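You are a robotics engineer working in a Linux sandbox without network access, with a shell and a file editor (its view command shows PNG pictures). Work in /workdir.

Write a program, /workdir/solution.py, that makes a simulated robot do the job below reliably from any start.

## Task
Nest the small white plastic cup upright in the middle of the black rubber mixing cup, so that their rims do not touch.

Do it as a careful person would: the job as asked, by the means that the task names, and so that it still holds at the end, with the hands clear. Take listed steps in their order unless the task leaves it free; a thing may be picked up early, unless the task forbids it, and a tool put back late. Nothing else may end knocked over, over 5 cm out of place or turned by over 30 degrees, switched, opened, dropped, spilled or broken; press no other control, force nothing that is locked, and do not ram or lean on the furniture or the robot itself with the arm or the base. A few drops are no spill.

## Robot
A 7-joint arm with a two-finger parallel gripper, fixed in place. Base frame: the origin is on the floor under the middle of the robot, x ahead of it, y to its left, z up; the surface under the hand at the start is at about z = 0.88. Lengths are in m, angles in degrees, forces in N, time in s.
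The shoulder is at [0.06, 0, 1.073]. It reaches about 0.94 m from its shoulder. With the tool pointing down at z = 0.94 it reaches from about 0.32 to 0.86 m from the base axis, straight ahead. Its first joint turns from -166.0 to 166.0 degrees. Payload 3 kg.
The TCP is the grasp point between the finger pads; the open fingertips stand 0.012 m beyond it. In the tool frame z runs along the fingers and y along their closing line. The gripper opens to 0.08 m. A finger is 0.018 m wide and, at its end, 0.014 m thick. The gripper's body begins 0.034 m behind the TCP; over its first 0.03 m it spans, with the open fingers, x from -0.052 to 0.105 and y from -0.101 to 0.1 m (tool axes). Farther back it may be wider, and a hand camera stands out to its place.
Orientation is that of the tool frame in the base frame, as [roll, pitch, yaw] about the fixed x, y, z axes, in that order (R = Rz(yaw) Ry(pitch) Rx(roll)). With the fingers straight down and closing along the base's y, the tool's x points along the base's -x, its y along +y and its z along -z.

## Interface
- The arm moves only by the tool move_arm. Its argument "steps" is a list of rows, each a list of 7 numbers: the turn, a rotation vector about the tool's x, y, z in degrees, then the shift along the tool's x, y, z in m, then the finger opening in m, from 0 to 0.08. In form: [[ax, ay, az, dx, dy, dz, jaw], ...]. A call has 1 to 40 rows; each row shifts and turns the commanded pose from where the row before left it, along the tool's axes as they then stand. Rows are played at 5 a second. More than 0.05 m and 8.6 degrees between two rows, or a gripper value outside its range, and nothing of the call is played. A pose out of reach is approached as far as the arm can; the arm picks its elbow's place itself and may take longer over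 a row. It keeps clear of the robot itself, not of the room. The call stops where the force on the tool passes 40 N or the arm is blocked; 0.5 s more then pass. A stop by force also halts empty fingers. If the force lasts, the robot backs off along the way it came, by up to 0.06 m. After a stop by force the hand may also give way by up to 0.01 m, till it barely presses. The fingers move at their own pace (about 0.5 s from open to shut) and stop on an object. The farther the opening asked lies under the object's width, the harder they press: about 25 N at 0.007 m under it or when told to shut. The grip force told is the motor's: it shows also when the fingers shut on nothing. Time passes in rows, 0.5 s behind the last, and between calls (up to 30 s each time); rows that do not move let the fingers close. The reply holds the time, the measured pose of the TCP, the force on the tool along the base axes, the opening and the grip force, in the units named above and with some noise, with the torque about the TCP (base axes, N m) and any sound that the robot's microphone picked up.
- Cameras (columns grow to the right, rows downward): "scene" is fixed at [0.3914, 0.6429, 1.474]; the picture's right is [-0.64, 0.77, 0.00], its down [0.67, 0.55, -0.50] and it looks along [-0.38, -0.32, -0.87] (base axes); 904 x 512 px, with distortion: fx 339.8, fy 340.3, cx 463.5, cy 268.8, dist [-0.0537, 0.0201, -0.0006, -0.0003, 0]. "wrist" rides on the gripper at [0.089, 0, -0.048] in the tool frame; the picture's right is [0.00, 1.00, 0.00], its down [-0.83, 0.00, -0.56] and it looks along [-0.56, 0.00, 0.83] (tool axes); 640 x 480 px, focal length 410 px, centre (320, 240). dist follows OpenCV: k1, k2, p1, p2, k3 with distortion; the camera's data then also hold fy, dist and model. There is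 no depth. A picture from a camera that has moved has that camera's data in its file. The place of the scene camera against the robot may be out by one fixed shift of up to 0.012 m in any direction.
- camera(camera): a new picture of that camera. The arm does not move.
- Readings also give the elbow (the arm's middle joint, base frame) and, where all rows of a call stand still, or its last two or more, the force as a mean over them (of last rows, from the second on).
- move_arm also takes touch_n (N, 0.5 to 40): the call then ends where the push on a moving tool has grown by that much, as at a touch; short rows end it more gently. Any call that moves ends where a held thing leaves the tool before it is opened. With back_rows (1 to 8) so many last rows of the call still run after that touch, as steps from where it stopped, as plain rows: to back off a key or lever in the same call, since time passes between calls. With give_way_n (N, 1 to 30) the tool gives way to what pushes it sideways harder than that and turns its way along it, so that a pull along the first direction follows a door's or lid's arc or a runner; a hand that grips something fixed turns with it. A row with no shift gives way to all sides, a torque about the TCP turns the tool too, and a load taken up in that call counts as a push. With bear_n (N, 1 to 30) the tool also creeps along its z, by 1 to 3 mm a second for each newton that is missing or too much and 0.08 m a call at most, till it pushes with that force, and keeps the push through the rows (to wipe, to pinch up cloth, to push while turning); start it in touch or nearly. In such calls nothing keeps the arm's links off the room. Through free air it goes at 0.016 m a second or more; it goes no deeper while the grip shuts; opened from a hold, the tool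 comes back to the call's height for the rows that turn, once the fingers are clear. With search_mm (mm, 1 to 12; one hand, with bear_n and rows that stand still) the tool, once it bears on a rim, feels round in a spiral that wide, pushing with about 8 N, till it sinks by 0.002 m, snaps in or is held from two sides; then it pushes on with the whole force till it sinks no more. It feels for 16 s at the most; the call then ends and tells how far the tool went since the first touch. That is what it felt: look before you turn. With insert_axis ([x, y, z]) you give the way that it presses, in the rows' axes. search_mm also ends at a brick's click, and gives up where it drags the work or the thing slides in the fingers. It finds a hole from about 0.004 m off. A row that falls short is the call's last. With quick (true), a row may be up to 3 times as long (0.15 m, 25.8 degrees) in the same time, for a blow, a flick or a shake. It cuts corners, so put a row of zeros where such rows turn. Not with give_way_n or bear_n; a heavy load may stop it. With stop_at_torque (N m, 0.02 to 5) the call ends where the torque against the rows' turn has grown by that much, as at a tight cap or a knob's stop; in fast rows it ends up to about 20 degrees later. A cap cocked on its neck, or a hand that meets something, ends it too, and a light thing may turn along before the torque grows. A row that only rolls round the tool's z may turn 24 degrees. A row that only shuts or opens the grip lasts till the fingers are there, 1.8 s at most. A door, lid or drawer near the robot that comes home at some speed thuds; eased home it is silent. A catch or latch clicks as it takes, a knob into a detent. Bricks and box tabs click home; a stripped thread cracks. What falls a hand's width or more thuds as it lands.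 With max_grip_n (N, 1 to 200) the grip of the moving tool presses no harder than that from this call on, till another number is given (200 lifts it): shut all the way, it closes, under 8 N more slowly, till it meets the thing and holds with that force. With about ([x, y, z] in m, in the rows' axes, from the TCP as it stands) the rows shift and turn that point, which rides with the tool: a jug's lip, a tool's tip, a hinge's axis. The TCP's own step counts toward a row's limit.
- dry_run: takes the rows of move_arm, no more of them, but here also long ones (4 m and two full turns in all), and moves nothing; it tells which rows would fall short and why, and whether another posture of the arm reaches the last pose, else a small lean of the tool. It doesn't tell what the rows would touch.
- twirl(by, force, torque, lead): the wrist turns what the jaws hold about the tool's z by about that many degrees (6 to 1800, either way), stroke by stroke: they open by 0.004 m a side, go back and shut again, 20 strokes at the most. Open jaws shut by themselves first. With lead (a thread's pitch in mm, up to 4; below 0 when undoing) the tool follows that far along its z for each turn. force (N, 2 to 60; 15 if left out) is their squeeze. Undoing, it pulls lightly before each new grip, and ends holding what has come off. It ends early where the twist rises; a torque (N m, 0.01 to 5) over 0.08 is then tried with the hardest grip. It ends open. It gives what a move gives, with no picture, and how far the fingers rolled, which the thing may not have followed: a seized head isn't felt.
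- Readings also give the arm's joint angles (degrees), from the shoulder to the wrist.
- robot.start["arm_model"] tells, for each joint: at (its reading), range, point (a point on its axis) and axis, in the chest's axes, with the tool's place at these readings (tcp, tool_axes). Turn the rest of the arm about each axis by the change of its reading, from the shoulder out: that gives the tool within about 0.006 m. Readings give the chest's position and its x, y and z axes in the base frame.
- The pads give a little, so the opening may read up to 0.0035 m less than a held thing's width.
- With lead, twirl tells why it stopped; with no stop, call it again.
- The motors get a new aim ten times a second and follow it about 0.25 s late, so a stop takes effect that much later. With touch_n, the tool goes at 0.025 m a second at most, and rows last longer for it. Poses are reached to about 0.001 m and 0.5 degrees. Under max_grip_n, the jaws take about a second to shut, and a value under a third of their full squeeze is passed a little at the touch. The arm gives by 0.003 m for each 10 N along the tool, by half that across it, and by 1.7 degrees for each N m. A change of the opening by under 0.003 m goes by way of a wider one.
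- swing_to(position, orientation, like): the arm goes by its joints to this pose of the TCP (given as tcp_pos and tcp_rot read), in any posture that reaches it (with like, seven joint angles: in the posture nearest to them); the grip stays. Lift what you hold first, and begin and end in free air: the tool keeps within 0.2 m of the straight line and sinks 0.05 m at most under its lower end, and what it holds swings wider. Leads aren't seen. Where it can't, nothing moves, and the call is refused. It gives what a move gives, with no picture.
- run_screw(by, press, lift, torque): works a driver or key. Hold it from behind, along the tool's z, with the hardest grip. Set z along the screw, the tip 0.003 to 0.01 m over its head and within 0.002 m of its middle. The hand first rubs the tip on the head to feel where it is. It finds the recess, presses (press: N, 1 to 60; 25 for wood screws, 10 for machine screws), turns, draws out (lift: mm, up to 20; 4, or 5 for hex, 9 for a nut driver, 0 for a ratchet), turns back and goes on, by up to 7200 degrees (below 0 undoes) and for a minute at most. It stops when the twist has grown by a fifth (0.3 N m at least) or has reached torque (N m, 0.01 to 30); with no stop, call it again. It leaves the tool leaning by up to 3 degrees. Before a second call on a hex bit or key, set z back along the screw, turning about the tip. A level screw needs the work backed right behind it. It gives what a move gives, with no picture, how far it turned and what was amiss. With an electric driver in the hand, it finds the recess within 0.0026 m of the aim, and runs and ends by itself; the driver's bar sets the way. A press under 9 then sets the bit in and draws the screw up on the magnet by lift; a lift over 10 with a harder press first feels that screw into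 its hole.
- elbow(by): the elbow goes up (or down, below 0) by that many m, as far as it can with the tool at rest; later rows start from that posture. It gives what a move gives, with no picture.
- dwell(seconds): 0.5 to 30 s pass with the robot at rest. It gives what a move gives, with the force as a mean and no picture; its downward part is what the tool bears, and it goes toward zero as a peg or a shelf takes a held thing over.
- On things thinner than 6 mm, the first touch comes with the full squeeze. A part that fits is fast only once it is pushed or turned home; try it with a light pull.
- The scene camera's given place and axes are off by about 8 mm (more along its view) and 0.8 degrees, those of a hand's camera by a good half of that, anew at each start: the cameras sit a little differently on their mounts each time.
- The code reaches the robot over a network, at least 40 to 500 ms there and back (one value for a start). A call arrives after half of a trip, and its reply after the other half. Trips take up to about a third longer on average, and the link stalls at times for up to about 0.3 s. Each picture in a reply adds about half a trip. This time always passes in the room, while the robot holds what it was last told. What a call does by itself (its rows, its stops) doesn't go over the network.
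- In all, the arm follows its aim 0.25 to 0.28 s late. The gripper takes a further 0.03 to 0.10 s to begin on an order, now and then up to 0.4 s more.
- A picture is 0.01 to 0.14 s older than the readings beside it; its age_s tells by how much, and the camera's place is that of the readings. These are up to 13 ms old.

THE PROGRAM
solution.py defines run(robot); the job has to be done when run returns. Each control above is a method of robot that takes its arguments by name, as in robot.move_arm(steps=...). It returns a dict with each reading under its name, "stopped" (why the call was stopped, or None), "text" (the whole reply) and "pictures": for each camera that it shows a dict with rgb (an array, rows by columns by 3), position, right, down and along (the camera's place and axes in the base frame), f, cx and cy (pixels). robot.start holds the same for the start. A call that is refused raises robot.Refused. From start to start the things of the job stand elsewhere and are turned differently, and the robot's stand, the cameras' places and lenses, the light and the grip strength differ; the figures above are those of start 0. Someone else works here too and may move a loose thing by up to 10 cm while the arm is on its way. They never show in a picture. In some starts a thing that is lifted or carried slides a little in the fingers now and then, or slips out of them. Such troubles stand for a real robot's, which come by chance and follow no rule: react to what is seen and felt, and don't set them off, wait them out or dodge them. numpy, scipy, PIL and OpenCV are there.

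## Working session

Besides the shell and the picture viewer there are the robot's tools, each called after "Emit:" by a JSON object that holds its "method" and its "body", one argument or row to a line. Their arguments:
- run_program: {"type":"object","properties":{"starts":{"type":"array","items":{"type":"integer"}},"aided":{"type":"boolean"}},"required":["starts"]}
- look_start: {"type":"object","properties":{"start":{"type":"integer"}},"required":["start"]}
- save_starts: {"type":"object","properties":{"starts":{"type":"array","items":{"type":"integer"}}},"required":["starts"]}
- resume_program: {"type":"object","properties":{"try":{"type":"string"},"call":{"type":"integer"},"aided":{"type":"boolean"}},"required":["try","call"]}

Start 0 reads:
clock: 0.0
tcp_pos: [0.3449, 0.385, 1.1892]
tcp_rot: [180.0, 0.0, 180.0]
ft_force: [-0.1, -1.0, -0.6]
ft_torque: [0.01, 0.01, -0.01]
gripper_width: 0.0801
grip_force: 0.0
joint angles: [51.8, -14.9, 1.5, 117.5, 0.4, 77.4, 53.2]
elbow: [0.0558, -0.0015, 1.4]
chest position: [0.0, -0.0, 1.0731]
chest axes: [[1.0, -0.0002, 0.0], [0.0002, 1.0, 0.0], [0.0, 0.0, 1.0]]
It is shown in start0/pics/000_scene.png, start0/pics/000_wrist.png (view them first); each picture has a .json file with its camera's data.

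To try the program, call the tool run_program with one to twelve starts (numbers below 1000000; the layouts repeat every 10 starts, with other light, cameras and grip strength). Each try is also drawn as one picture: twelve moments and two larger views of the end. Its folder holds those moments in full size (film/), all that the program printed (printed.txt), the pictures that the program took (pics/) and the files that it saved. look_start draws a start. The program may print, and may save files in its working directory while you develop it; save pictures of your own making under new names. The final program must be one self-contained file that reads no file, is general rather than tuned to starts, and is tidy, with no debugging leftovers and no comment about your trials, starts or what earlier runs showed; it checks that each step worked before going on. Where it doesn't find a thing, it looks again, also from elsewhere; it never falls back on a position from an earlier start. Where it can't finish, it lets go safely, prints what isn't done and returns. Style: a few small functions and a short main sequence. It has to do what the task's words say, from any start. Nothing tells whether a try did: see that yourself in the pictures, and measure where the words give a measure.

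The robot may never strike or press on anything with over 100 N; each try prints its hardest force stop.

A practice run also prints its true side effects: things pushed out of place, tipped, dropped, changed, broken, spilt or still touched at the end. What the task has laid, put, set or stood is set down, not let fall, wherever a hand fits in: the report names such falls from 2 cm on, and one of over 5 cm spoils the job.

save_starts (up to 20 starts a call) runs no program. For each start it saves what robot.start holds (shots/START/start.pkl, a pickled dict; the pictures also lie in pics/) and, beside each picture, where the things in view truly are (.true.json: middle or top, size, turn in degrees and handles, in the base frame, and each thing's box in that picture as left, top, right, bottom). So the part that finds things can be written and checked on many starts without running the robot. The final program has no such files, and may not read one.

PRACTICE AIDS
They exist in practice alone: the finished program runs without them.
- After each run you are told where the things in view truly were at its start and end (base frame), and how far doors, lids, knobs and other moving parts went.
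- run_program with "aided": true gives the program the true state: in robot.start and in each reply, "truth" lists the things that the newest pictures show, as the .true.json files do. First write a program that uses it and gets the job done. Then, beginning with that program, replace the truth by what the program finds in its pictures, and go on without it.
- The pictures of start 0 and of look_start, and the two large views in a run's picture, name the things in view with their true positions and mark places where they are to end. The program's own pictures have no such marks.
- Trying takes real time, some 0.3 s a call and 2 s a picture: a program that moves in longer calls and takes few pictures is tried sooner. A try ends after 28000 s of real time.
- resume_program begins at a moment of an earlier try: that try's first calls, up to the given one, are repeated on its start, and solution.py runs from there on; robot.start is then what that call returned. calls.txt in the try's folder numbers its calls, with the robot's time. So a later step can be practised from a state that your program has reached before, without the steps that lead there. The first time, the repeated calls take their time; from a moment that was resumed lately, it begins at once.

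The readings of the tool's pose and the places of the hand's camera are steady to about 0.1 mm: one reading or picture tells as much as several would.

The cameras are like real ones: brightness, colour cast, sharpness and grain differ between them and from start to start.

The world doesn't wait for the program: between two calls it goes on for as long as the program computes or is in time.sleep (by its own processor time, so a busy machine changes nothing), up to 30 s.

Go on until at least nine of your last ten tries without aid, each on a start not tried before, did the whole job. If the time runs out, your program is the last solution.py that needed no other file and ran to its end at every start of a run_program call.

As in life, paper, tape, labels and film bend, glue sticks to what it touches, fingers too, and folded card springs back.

```bash
cd /workdir; ls -laR . | head -50; cat start0/pics/*.json; nproc; python3 -c "import cv2, scipy, numpy; print(cv2.__version__, scipy.__version__, numpy.__version__)"
```

```text
.:
total 16
drwxr-xr-x  4 agent agent 4096 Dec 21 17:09 .
drwxr-xr-x 22 root  root  4096 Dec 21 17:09 ..
drwxr-xr-x  2 agent agent 4096 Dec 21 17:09 pics
drwxr-xr-x  3 agent agent 4096 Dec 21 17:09 start0

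./pics:
total 8
drwxr-xr-x 2 agent agent 4096 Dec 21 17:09 .
drwxr-xr-x 4 agent agent 4096 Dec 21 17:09 ..

./start0:
total 12
drwxr-xr-x 3 agent agent 4096 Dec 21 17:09 .
drwxr-xr-x 4 agent agent 4096 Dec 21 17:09 ..
drwxr-xr-x 2 agent agent 4096 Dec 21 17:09 pics

./start0/pics:
total 1032
drwxr-xr-x 2 agent agent   4096 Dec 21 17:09 .
drwxr-xr-x 3 agent agent   4096 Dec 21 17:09 ..
-rw-r--r-- 1 agent agent    277 Jan  1  1970 000_scene.json
-rw-r--r-- 1 agent agent 629437 Jan  1  1970 000_scene.png
-rw-r--r-- 1 agent agent    193 Jan  1  1970 000_wrist.json
-rw-r--r-- 1 agent agent 409143 Jan  1  1970 000_wrist.png
{"position": [0.3914, 0.6429, 1.474], "right": [-0.6386, 0.7695, 0.0], "down": [0.6677, 0.5541, -0.4972], "along": [-0.3826, -0.3175, -0.8676], "f": 339.8, "cx": 463.5, "cy": 268.8, "fy": 340.3, "dist": [-0.0537, 0.0201, -0.0006, -0.0003, 0], "model": "radial", "age_s": 0.107}{"position": [0.256, 0.3863, 1.2371], "right": [0.0006, 1.0, -0.0], "down": [0.8277, -0.0005, 0.5612], "along": [0.5612, -0.0003, -0.8277], "f": 409.9, "cx": 320.0, "cy": 240.0, "age_s": 0.034}2
4.12.0 1.16.1 2.3.5
```

View /workdir/start0/pics/000_scene.png

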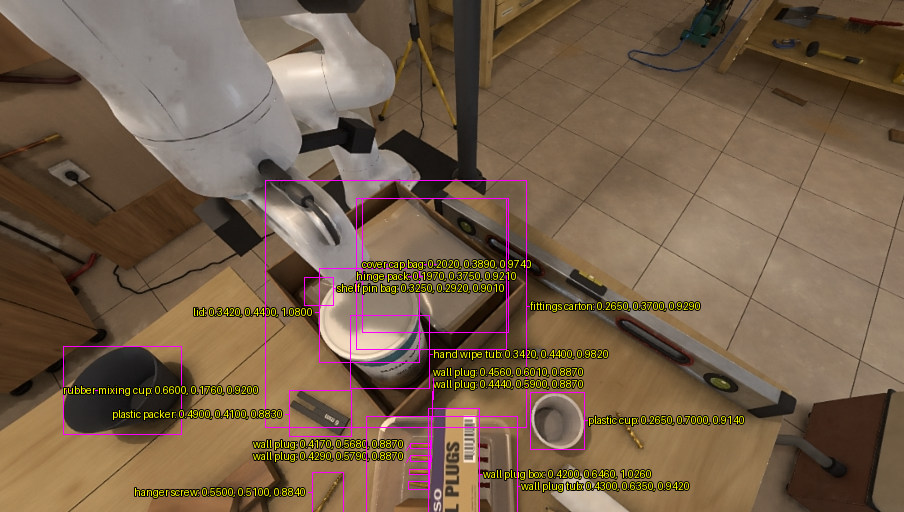

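View /workdir/start0/pics/000_wrist.png

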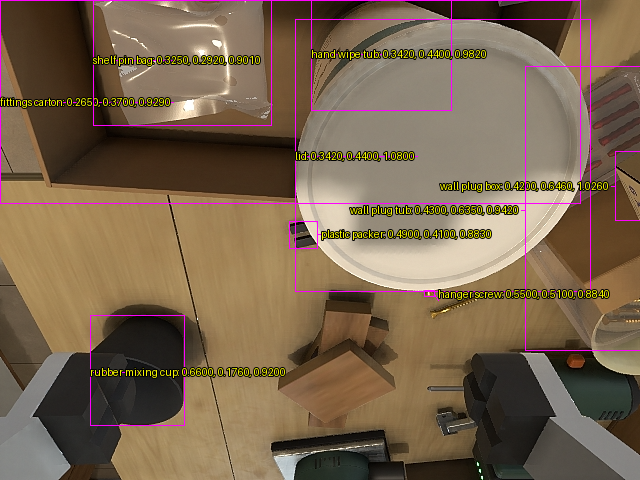

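Emit:
{"method": "save_starts", "body": {
  "starts": [0,1,2,3,4,5,6,7,8,9,10,11,12,13,14,15,16,17,18,19]
}}

```text
shots/0: start.pkl, pics/000_scene.true.json, pics/000_wrist.true.json
shots/1: start.pkl, pics/000_scene.true.json, pics/000_wrist.true.json
shots/2: start.pkl, pics/000_scene.true.json, pics/000_wrist.true.json
shots/3: start.pkl, pics/000_scene.true.json, pics/000_wrist.true.json
shots/4: start.pkl, pics/000_scene.true.json, pics/000_wrist.true.json
shots/5: start.pkl, pics/000_scene.true.json, pics/000_wrist.true.json
shots/6: start.pkl, pics/000_scene.true.json, pics/000_wrist.true.json
shots/7: start.pkl, pics/000_scene.true.json, pics/000_wrist.true.json
shots/8: start.pkl, pics/000_scene.true.json, pics/000_wrist.true.json
shots/9: start.pkl, pics/000_scene.true.json, pics/000_wrist.true.json
shots/10: start.pkl, pics/000_scene.true.json, pics/000_wrist.true.json
shots/11: start.pkl, pics/000_scene.true.json, pics/000_wrist.true.json
shots/12: start.pkl, pics/000_scene.true.json, pics/000_wrist.true.json
shots/13: start.pkl, pics/000_scene.true.json, pics/000_wrist.true.json
shots/14: start.pkl, pics/000_scene.true.json, pics/000_wrist.true.json
shots/15: start.pkl, pics/000_scene.true.json, pics/000_wrist.true.json
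shots/16: start.pkl, pics/000_scene.true.json, pics/000_wrist.true.json
shots/17: start.pkl, pics/000_scene.true.json, pics/000_wrist.true.json
shots/18: start.pkl, pics/000_scene.true.json, pics/000_wrist.true.json
shots/19: start.pkl, pics/000_scene.true.json, pics/000_wrist.true.json
```

```bash
cd /workdir; ls shots/0 shots/0/pics; cat shots/0/pics/000_scene.true.json; echo; python3 -c "
import pickle
d=pickle.load(open('shots/0/start.pkl','rb'))
for k,v in d.items():
    if k=='pictures':
        for c,p in v.items(): print(c,{a:(b if a!='rgb' else b.shape) for a,b in p.items()})
    else: print(k,v)
"
```

```text
shots/0:
pics
start.pkl

shots/0/pics:
000_scene.json
000_scene.png
000_scene.true.json
000_wrist.json
000_wrist.png
000_wrist.true.json
{"time_s": 0.0, "things": [{"name": "plastic cup", "centre": [0.265, 0.7, 0.914], "size": [0.074, 0.072, 0.068], "yaw": -90.0, "tilt": 0, "foot_top_z": [0.88, 0.948], "box": [530, 392, 584, 449]}, {"name": "rubber mixing cup", "centre": [0.66, 0.176, 0.92], "size": [0.124, 0.121, 0.081], "yaw": 81.0, "tilt": 0, "foot_top_z": [0.88, 0.961], "box": [63, 346, 181, 434]}, {"name": "lid", "centre": [0.342, 0.44, 1.08], "size": [0.122, 0.122, 0.01], "yaw": -90.0, "tilt": 0, "foot_top_z": [1.075, 1.085], "box": [319, 268, 419, 362]}, {"name": "hand wipe tub", "centre": [0.342, 0.44, 0.982], "size": [0.114, 0.114, 0.197], "yaw": -90.0, "tilt": 0, "foot_top_z": [0.884, 1.081], "box": [350, 315, 429, 388]}, {"name": "cover cap bag", "centre": [0.202, 0.389, 0.974], "corners": [[0.282, 0.502, 0.99], [0.138, 0.514, 0.983], [0.119, 0.273, 0.976], [0.263, 0.266, 0.991]], "top_z": 0.994, "box": [362, 198, 508, 332]}, {"name": "fittings carton", "centre": [0.265, 0.37, 0.929], "size": [0.33, 0.29, 0.098], "yaw": -94.0, "tilt": 0, "foot_top_z":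 [0.88, 0.978], "box": [265, 180, 526, 427]}, {"name": "shelf pin bag", "centre": [0.325, 0.292, 0.901], "corners": [[0.38, 0.343, 0.885], [0.279, 0.348, 0.911], [0.273, 0.237, 0.914], [0.376, 0.235, 0.911]], "top_z": 0.915, "box": [304, 277, 333, 305]}, {"name": "hinge pack", "centre": [0.197, 0.375, 0.921], "size": [0.27, 0.13, 0.075], "yaw": -94.0, "tilt": 0, "foot_top_z": [0.884, 0.959], "box": [356, 198, 506, 349]}, {"name": "wall plug box", "centre": [0.42, 0.646, 1.026], "size": [0.175, 0.05, 0.042], "yaw": -140.0, "tilt": 0, "foot_top_z": [1.005, 1.047], "box": [428, 408, 479, 539]}, {"name": "plastic packer", "centre": [0.49, 0.41, 0.883], "size": [0.1, 0.028, 0.006], "yaw": -75.0, "tilt": 0, "foot_top_z": [0.88, 0.886], "box": [289, 390, 351, 436]}, {"name": "wall plug", "centre": [0.417, 0.568, 0.887], "size": [0.03, 0.007, 0.006], "yaw": 131.0, "tilt": 0, "foot_top_z": [0.884, 0.89], "box": [410, 443, 431, 448]}, {"name": "wall plug", "centre": [0.429, 0.579, 0.887], "size": [0.03, 0.007, 0.006], "yaw": 124.0, "tilt": 0, "foot_top_z": [0.884, 0.89], "box": [410, 455, 431, 461]}, {"name": "wall plug tub", "centre": [0.43, 0.635, 0.942], "size": [0.155, 0.155, 0.125], "yaw": -50.0, "tilt": 0, "foot_top_z": [0.88, 1.005], "box": [366, 416, 517, 539]}, {"name": "wall plug", "centre": [0.444, 0.59, 0.887], "size": [0.03, 0.007, 0.006], "yaw": -50.0, "tilt": 0, "foot_top_z": [0.884, 0.89], "box": [409, 469, 429, 474]}, {"name": "wall plug", "centre": [0.456, 0.601, 0.887], "size": [0.03, 0.007, 0.006], "yaw": 123.0, "tilt": 0, "foot_top_z": [0.884, 0.89], "box": [408, 481, 429, 489]}, {"name": "hanger screw", "centre": [0.55, 0.51, 0.884], "size": [0.06, 0.01, 0.009], "yaw": 10.0, "tilt": 0, "foot_top_z": [0.88, 0.889], "box": [312, 472, 343, 517]}]}
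stopped None
text clock: 0.0
tcp_pos: [0.3449, 0.385, 1.1892]
tcp_rot: [180.0, 0.0, 180.0]
ft_force: [-0.1, -1.0, -0.6]
ft_torque: [0.01, 0.01, -0.01]
gripper_width: 0.0801
grip_force: 0.0
joint angles: [51.8, -14.9, 1.5, 117.5, 0.4, 77.4, 53.2]
elbow: [0.0558, -0.0015, 1.4]
chest position: [0.0, -0.0, 1.0731]
chest axes: [[1.0, -0.0002, 0.0], [0.0002, 1.0, 0.0], [0.0, 0.0, 1.0]]
clock 0.0
tcp_pos [0.3449, 0.385, 1.1892]
tcp_rot [180.0, 0.0, 180.0]
ft_force [-0.1, -1.0, -0.6]
ft_torque [0.01, 0.01, -0.01]
gripper_width 0.0801
grip_force 0.0
joint angles [51.8, -14.9, 1.5, 117.5, 0.4, 77.4, 53.2]
elbow [0.0558, -0.0015, 1.4]
chest position [0.0, -0.0, 1.0731]
chest axes [[1.0, -0.0002, 0.0], [0.0002, 1.0, 0.0], [0.0, 0.0, 1.0]]
scene {'position': array([0.3914, 0.6429, 1.474 ]), 'right': array([-0.6386,  0.7695,  0.    ]), 'down': array([ 0.6677,  0.5541, -0.4972]), 'along': array([-0.3826, -0.3175, -0.8676]), 'f': 339.8, 'cx': 463.5, 'cy': 268.8, 'fy': 340.3, 'dist': array([-0.0537,  0.0201, -0.0006, -0.0003,  0.    ]), 'model': 'radial', 'age_s': 0.107, 'rgb': (512, 904, 3)}
wrist {'position': array([0.256 , 0.3863, 1.2371]), 'right': array([ 6.e-04,  1.e+00, -0.e+00]), 'down': array([ 8.277e-01, -5.000e-04,  5.612e-01]), 'along': array([ 5.612e-01, -3.000e-04, -8.277e-01]), 'f': 409.9, 'cx': 320.0, 'cy': 240.0, 'age_s': 0.034, 'rgb': (480, 640, 3)}
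arm_model {'at': [51.82, -14.94, 1.49, 117.54, 0.39, 77.39, 53.19], 'range': [[-164.0, 164.0], [-99.0, 99.0], [-164.0, 164.0], [6.0, 174.0], [-164.0, 164.0], [-33.0, 179.0], [-209.0, 119.0]], 'point': [[0.06, 0.0, 0.0], [0.06, 0.0, 0.0], [0.0097, -0.064, 0.3053], [0.0572, -0.0001, 0.3266], [0.2921, 0.3147, 0.3233], [0.2921, 0.3147, 0.3233], [0.3449, 0.3851, 0.2163]], 'axis': [[0.0, 0.0, 1.0], [-0.7861, 0.6181, 0.0], [-0.1593, -0.2026, 0.9662], [-0.8014, 0.5981, -0.0067], [0.5849, 0.7812, -0.2182], [-0.8005, 0.5993, 0.0], [0.0001, 0.0001, -1.0]], 'slides': [False, False, False, False, False, False, False], 'tcp': [0.3449, 0.3851, 0.1163], 'tool_axes': [[-1.0, 0.0001, -0.0001], [0.0001, 1.0, 0.0001], [0.0001, 0.0001, -1.0]]}
```

```bash
cd /workdir; cat > summ.py <<'E'
import pickle, json, sys, numpy as np, cv2
for s in range(20):
    d=pickle.load(open(f'shots/{s}/start.pkl','rb'))
    sc=d['pictures']['scene']
    print('==',s,'tcp',d['tcp_pos'],d['tcp_rot'],'chest',d['chest position'],'cam',sc['position'],sc['along'],sc['f'],sc['rgb'].shape, d['pictures']['wrist']['f'])
    seen={}
    for c in ('scene','wrist'):
        for t in json.load(open(f'shots/{s}/pics/000_{c}.true.json'))['things']:
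            seen.setdefault((t['name'],tuple(t['centre'])),[t,[]])[1].append(c)
    for (n,_),(t,cs) in seen.items():
        if 'cup' in n: print('   ',n,t['centre'],t['size'],t['foot_top_z'],t['tilt'],cs)
    print('    others:',[(n,t.get('foot_top_z',[0,t.get('top_z')])[1]) for (n,_),(t,cs) in seen.items() if 'cup' not in n and (t.get('foot_top_z',[0,t.get('top_z')])[1] or 0)>0.95])
E
python3 summ.py
python3 -c "
import pickle,numpy as np,cv2
for g in range(5):
    ims=[]
    for s in range(g*4,g*4+4):
        d=pickle.load(open(f'shots/{s}/start.pkl','rb'))
        im=d['pictures']['scene']['rgb'][:,:,::-1].copy(); cv2.putText(im,str(s),(10,30),0,1,(0,255,0),2); ims.append(im)
    cv2.imwrite(f'/tmp/m{g}.png',np.vstack([np.hstack(ims[:2]),np.hstack(ims[2:])]))
"
```

```text
== 0 tcp [0.3449, 0.385, 1.1892] [180.0, 0.0, 180.0] chest [0.0, -0.0, 1.0731] cam [0.3914 0.6429 1.474 ] [-0.3826 -0.3175 -0.8676] 339.8 (512, 904, 3) 409.9
    plastic cup [0.265, 0.7, 0.914] [0.074, 0.072, 0.068] [0.88, 0.948] 0 ['scene', 'wrist']
    rubber mixing cup [0.66, 0.176, 0.92] [0.124, 0.121, 0.081] [0.88, 0.961] 0 ['scene', 'wrist']
    others: [('lid', 1.085), ('hand wipe tub', 1.081), ('cover cap bag', 0.994), ('fittings carton', 0.978), ('hinge pack', 0.959), ('wall plug box', 1.047), ('wall plug tub', 1.005)]
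== 1 tcp [0.3198, 0.269, 1.1987] [180.0, 0.0, 180.0] chest [-0.0, -0.0001, 1.0729] cam [0.0532 0.6389 1.6352] [ 0.1427 -0.4916 -0.859 ] 337.6 (512, 904, 3) 409.9
    plastic cup [0.18, 0.686, 0.914] [0.074, 0.072, 0.068] [0.88, 0.948] 0 ['scene', 'wrist']
    rubber mixing cup [0.791, 0.189, 0.92] [0.124, 0.121, 0.081] [0.88, 0.961] 0 ['scene', 'wrist']
    others: [('lid', 1.085), ('cover cap bag', 0.994), ('hand wipe tub', 1.081), ('fittings carton', 0.978), ('hinge pack', 0.959), ('wall plug box', 1.047)]
== 2 tcp [0.4301, 0.1353, 1.2181] [-180.0, 0.0, -180.0] chest [-0.0001, 0.0, 1.0731] cam [0.2295 0.6445 1.6339] [ 0.4265 -0.2463 -0.8703] 394.1 (512, 904, 3) 409.9
    plastic cup [0.315, 0.7, 0.914] [0.074, 0.072, 0.068] [0.88, 0.948] 0 ['scene', 'wrist']
    rubber mixing cup [0.633, 0.169, 0.92] [0.124, 0.121, 0.081] [0.88, 0.961] 0 ['scene', 'wrist']
    others: [('lid', 1.085), ('hand wipe tub', 1.081), ('cover cap bag', 0.994), ('fittings carton', 0.978), ('hinge pack', 0.959)]
== 3 tcp [0.0596, 0.4556, 1.2066] [180.0, 0.0, 180.0] chest [-0.0002, -0.0001, 1.0729] cam [0.4015 0.6426 1.6334] [ 0.0668 -0.3307 -0.9414] 357.9 (512, 904, 3) 409.9
    plastic cup [0.253, 0.713, 0.914] [0.074, 0.072, 0.068] [0.88, 0.948] 0 ['scene', 'wrist']
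    rubber mixing cup [0.734, 0.229, 0.92] [0.124, 0.121, 0.081] [0.88, 0.961] 0 ['scene', 'wrist']
    others: [('cover cap bag', 0.994), ('hinge pack', 0.959), ('lid', 1.085), ('fittings carton', 0.978), ('hand wipe tub', 1.081)]
== 4 tcp [0.3903, 0.184, 1.2147] [180.0, 0.0, 180.0] chest [0.0001, -0.0001, 1.073] cam [0.0577 0.6418 1.6351] [ 0.3398 -0.3692 -0.865 ] 428.1 (512, 904, 3) 409.9
    plastic cup [0.233, 0.697, 0.914] [0.074, 0.072, 0.068] [0.88, 0.948] 0 ['scene', 'wrist']
    rubber mixing cup [0.664, 0.127, 0.92] [0.124, 0.121, 0.081] [0.88, 0.961] 0 ['scene', 'wrist']
    others: [('lid', 1.085), ('hand wipe tub', 1.081), ('cover cap bag', 0.994), ('fittings carton', 0.978), ('hinge pack', 0.959)]
== 5 tcp [0.0271, 0.4107, 1.2027] [180.0, 0.0, 180.0] chest [-0.0, -0.0001, 1.073] cam [0.2138 0.6427 1.4742] [-0.2787 -0.3233 -0.9043] 300.7 (512, 904, 3) 409.9
    plastic cup [0.168, 0.759, 0.914] [0.074, 0.072, 0.068] [0.88, 0.948] 0 ['scene', 'wrist']
    rubber mixing cup [0.636, 0.245, 0.92] [0.124, 0.121, 0.081] [0.88, 0.961] 0 ['scene', 'wrist']
    others: [('cover cap bag', 0.994), ('hinge pack', 0.959), ('lid', 1.085), ('fittings carton', 0.978), ('hand wipe tub', 1.081)]
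== 6 tcp [0.0634, 0.3761, 1.2319] [180.0, 0.0, 180.0] chest [-0.0001, 0.0002, 1.073] cam [0.3974 0.4957 1.6316] [-0.1191 -0.1906 -0.9744] 413.3 (512, 904, 3) 409.9
    plastic cup [0.315, 0.75, 0.914] [0.074, 0.072, 0.068] [0.88, 0.948] 0 ['scene', 'wrist']
    rubber mixing cup [0.65, 0.255, 0.92] [0.124, 0.121, 0.081] [0.88, 0.961] 0 ['scene', 'wrist']
    others: [('cover cap bag', 0.994), ('hinge pack', 0.959), ('lid', 1.085), ('fittings carton', 0.978), ('hand wipe tub', 1.081)]
== 7 tcp [0.3746, 0.1408, 1.271] [-180.0, 0.0, 180.0] chest [-0.0001, -0.0, 1.073] cam [0.0631 0.5023 1.6364] [ 0.5815  0.104  -0.8069] 364.2 (512, 904, 3) 409.9
    plastic cup [0.158, 0.704, 0.914] [0.074, 0.072, 0.068] [0.88, 0.948] 0 ['scene', 'wrist']
    rubber mixing cup [0.756, 0.113, 0.92] [0.124, 0.121, 0.081] [0.88, 0.961] 0 ['scene', 'wrist']
    others: [('lid', 1.085), ('hand wipe tub', 1.081), ('cover cap bag', 0.994)]
== 8 tcp [0.018, 0.4228, 1.219] [180.0, 0.0, -180.0] chest [-0.0, 0.0, 1.0729] cam [0.3981 0.644  1.6329] [-0.0829 -0.2652 -0.9606] 391.0 (512, 904, 3) 409.9
    plastic cup [0.201, 0.741, 0.914] [0.074, 0.072, 0.068] [0.88, 0.948] 0 ['scene', 'wrist']
    rubber mixing cup [0.82, 0.244, 0.92] [0.124, 0.121, 0.081] [0.88, 0.961] 0 ['scene', 'wrist']
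    others: [('cover cap bag', 0.994), ('lid', 1.085), ('hinge pack', 0.959), ('fittings carton', 0.978), ('hand wipe tub', 1.081)]
== 9 tcp [0.4543, 0.0644, 1.2061] [-180.0, 0.0, 180.0] chest [-0.0002, -0.0001, 1.073] cam [0.0669 0.4962 1.4802] [ 0.7511 -0.1684 -0.6384] 385.7 (512, 904, 3) 409.9
    plastic cup [0.666, 0.308, 0.914] [0.074, 0.072, 0.068] [0.88, 0.948] 0 ['scene', 'wrist']
    rubber mixing cup [0.547, -0.206, 0.92] [0.124, 0.121, 0.081] [0.88, 0.961] 0 ['scene', 'wrist']
    others: [('lid', 1.085), ('cover cap bag', 0.994), ('hand wipe tub', 1.081), ('hinge pack', 0.959), ('fittings carton', 0.978), ('wall plug box', 1.047), ('wall plug tub', 1.005)]
== 10 tcp [0.3157, 0.2353, 1.1754] [-180.0, 0.0, 180.0] chest [0.0, 0.0, 1.0728] cam [0.2163 0.6401 1.4737] [-0.1609 -0.4417 -0.8826] 319.4 (512, 904, 3) 409.9
    plastic cup [0.265, 0.7, 0.914] [0.074, 0.072, 0.068] [0.88, 0.948] 0 ['scene', 'wrist']
    rubber mixing cup [0.66, 0.176, 0.92] [0.124, 0.121, 0.081] [0.88, 0.961] 0 ['scene', 'wrist']
    others: [('lid', 1.085), ('cover cap bag', 0.994), ('hand wipe tub', 1.081), ('fittings carton', 0.978), ('hinge pack', 0.959), ('wall plug box', 1.047)]
== 11 tcp [0.3847, 0.1019, 1.21] [180.0, 0.0, 180.0] chest [0.0, 0.0001, 1.073] cam [0.0528 0.6393 1.635 ] [ 0.1248 -0.4794 -0.8687] 393.2 (512, 904, 3) 409.9
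    plastic cup [0.18, 0.686, 0.914] [0.074, 0.072, 0.068] [0.88, 0.948] 0 ['scene', 'wrist']
    rubber mixing cup [0.791, 0.189, 0.92] [0.124, 0.121, 0.081] [0.88, 0.961] 0 ['scene', 'wrist']
    others: [('lid', 1.085), ('cover cap bag', 0.994), ('hand wipe tub', 1.081), ('fittings carton', 0.978), ('hinge pack', 0.959)]
== 12 tcp [0.3317, 0.2562, 1.1843] [-180.0, 0.0, 180.0] chest [-0.0001, 0.0001, 1.0731] cam [0.399  0.4939 1.4719] [-0.0448 -0.2711 -0.9615] 328.7 (512, 904, 3) 409.9
    plastic cup [0.315, 0.7, 0.914] [0.074, 0.072, 0.068] [0.88, 0.948] 0 ['scene', 'wrist']
    rubber mixing cup [0.633, 0.169, 0.92] [0.124, 0.121, 0.081] [0.88, 0.961] 0 ['scene', 'wrist']
    others: [('lid', 1.085), ('cover cap bag', 0.994), ('hand wipe tub', 1.081), ('fittings carton', 0.978), ('hinge pack', 0.959), ('wall plug box', 1.047)]
== 13 tcp [0.4958, 0.1532, 1.205] [-180.0, 0.0, -180.0] chest [0.0, -0.0002, 1.0729] cam [0.224  0.6427 1.6336] [ 0.1796 -0.3269 -0.9279] 326.9 (512, 904, 3) 409.9
    plastic cup [0.253, 0.713, 0.914] [0.074, 0.072, 0.068] [0.88, 0.948] 0 ['scene', 'wrist']
    rubber mixing cup [0.734, 0.229, 0.92] [0.124, 0.121, 0.081] [0.88, 0.961] 0 ['scene', 'wrist']
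    others: [('lid', 1.085), ('hand wipe tub', 1.081), ('fittings carton', 0.978), ('cover cap bag', 0.994), ('hinge pack', 0.959)]
== 14 tcp [0.5026, 0.2323, 1.2469] [180.0, 0.0, 180.0] chest [-0.0001, 0.0002, 1.0729] cam [0.0621 0.6441 1.6366] [ 0.5412 -0.2642 -0.7983] 398.2 (512, 904, 3) 409.9
    plastic cup [0.233, 0.697, 0.914] [0.074, 0.072, 0.068] [0.88, 0.948] 0 ['scene', 'wrist']
    rubber mixing cup [0.664, 0.127, 0.92] [0.124, 0.121, 0.081] [0.88, 0.961] 0 ['scene', 'wrist']
    others: [('lid', 1.085), ('hand wipe tub', 1.081), ('cover cap bag', 0.994), ('fittings carton', 0.978)]
== 15 tcp [0.2955, 0.375, 1.253] [-180.0, 0.0, 180.0] chest [0.0001, 0.0001, 1.073] cam [0.398  0.4931 1.4732] [-0.0905 -0.3059 -0.9477] 298.3 (512, 904, 3) 409.9
    plastic cup [0.168, 0.759, 0.914] [0.074, 0.072, 0.068] [0.88, 0.948] 0 ['scene', 'wrist']
    rubber mixing cup [0.636, 0.245, 0.92] [0.124, 0.121, 0.081] [0.88, 0.961] 0 ['scene', 'wrist']
    others: [('lid', 1.085), ('cover cap bag', 0.994), ('hand wipe tub', 1.081), ('fittings carton', 0.978), ('hinge pack', 0.959), ('wall plug box', 1.047)]
== 16 tcp [0.3052, 0.2465, 1.2236] [180.0, 0.0, 180.0] chest [0.0001, 0.0001, 1.073] cam [0.0612 0.6475 1.6342] [ 0.4982 -0.1087 -0.8602] 390.6 (512, 904, 3) 409.9
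    plastic cup [0.315, 0.75, 0.914] [0.074, 0.072, 0.068] [0.88, 0.948] 0 ['scene', 'wrist']
    rubber mixing cup [0.65, 0.255, 0.92] [0.124, 0.121, 0.081] [0.88, 0.961] 0 ['scene', 'wrist']
    others: [('lid', 1.085), ('cover cap bag', 0.994), ('hinge pack', 0.959), ('fittings carton', 0.978), ('hand wipe tub', 1.081)]
== 17 tcp [0.4869, 0.1774, 1.2284] [180.0, 0.0, 180.0] chest [0.0001, -0.0001, 1.073] cam [0.0552 0.6406 1.6348] [ 0.2311 -0.4186 -0.8783] 360.4 (512, 904, 3) 409.9
    plastic cup [0.158, 0.704, 0.914] [0.074, 0.072, 0.068] [0.88, 0.948] 0 ['scene', 'wrist']
    rubber mixing cup [0.756, 0.113, 0.92] [0.124, 0.121, 0.081] [0.88, 0.961] 0 ['scene', 'wrist']
    others: [('lid', 1.085), ('hand wipe tub', 1.081)]
== 18 tcp [0.06, 0.4732, 1.2655] [180.0, 0.0, -180.0] chest [-0.0001, -0.0001, 1.0731] cam [0.4002 0.6485 1.6321] [ 0.0102 -0.0701 -0.9975] 309.2 (512, 904, 3) 409.9
    plastic cup [0.201, 0.741, 0.914] [0.074, 0.072, 0.068] [0.88, 0.948] 0 ['scene', 'wrist']
    rubber mixing cup [0.82, 0.244, 0.92] [0.124, 0.121, 0.081] [0.88, 0.961] 0 ['scene', 'wrist']
    others: [('lid', 1.085), ('cover cap bag', 0.994), ('hinge pack', 0.959), ('hand wipe tub', 1.081), ('fittings carton', 0.978)]
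== 19 tcp [0.4581, -0.2246, 1.2584] [180.0, 0.0, 180.0] chest [0.0, 0.0002, 1.073] cam [0.0579 0.4828 1.4824] [ 0.3534 -0.7658 -0.5372] 408.7 (512, 904, 3) 409.9
    plastic cup [0.666, 0.308, 0.914] [0.074, 0.072, 0.068] [0.88, 0.948] 0 ['scene', 'wrist']
    rubber mixing cup [0.547, -0.206, 0.92] [0.124, 0.121, 0.081] [0.88, 0.961] 0 ['scene', 'wrist']
    others: [('lid', 1.085), ('hand wipe tub', 1.081)]
```

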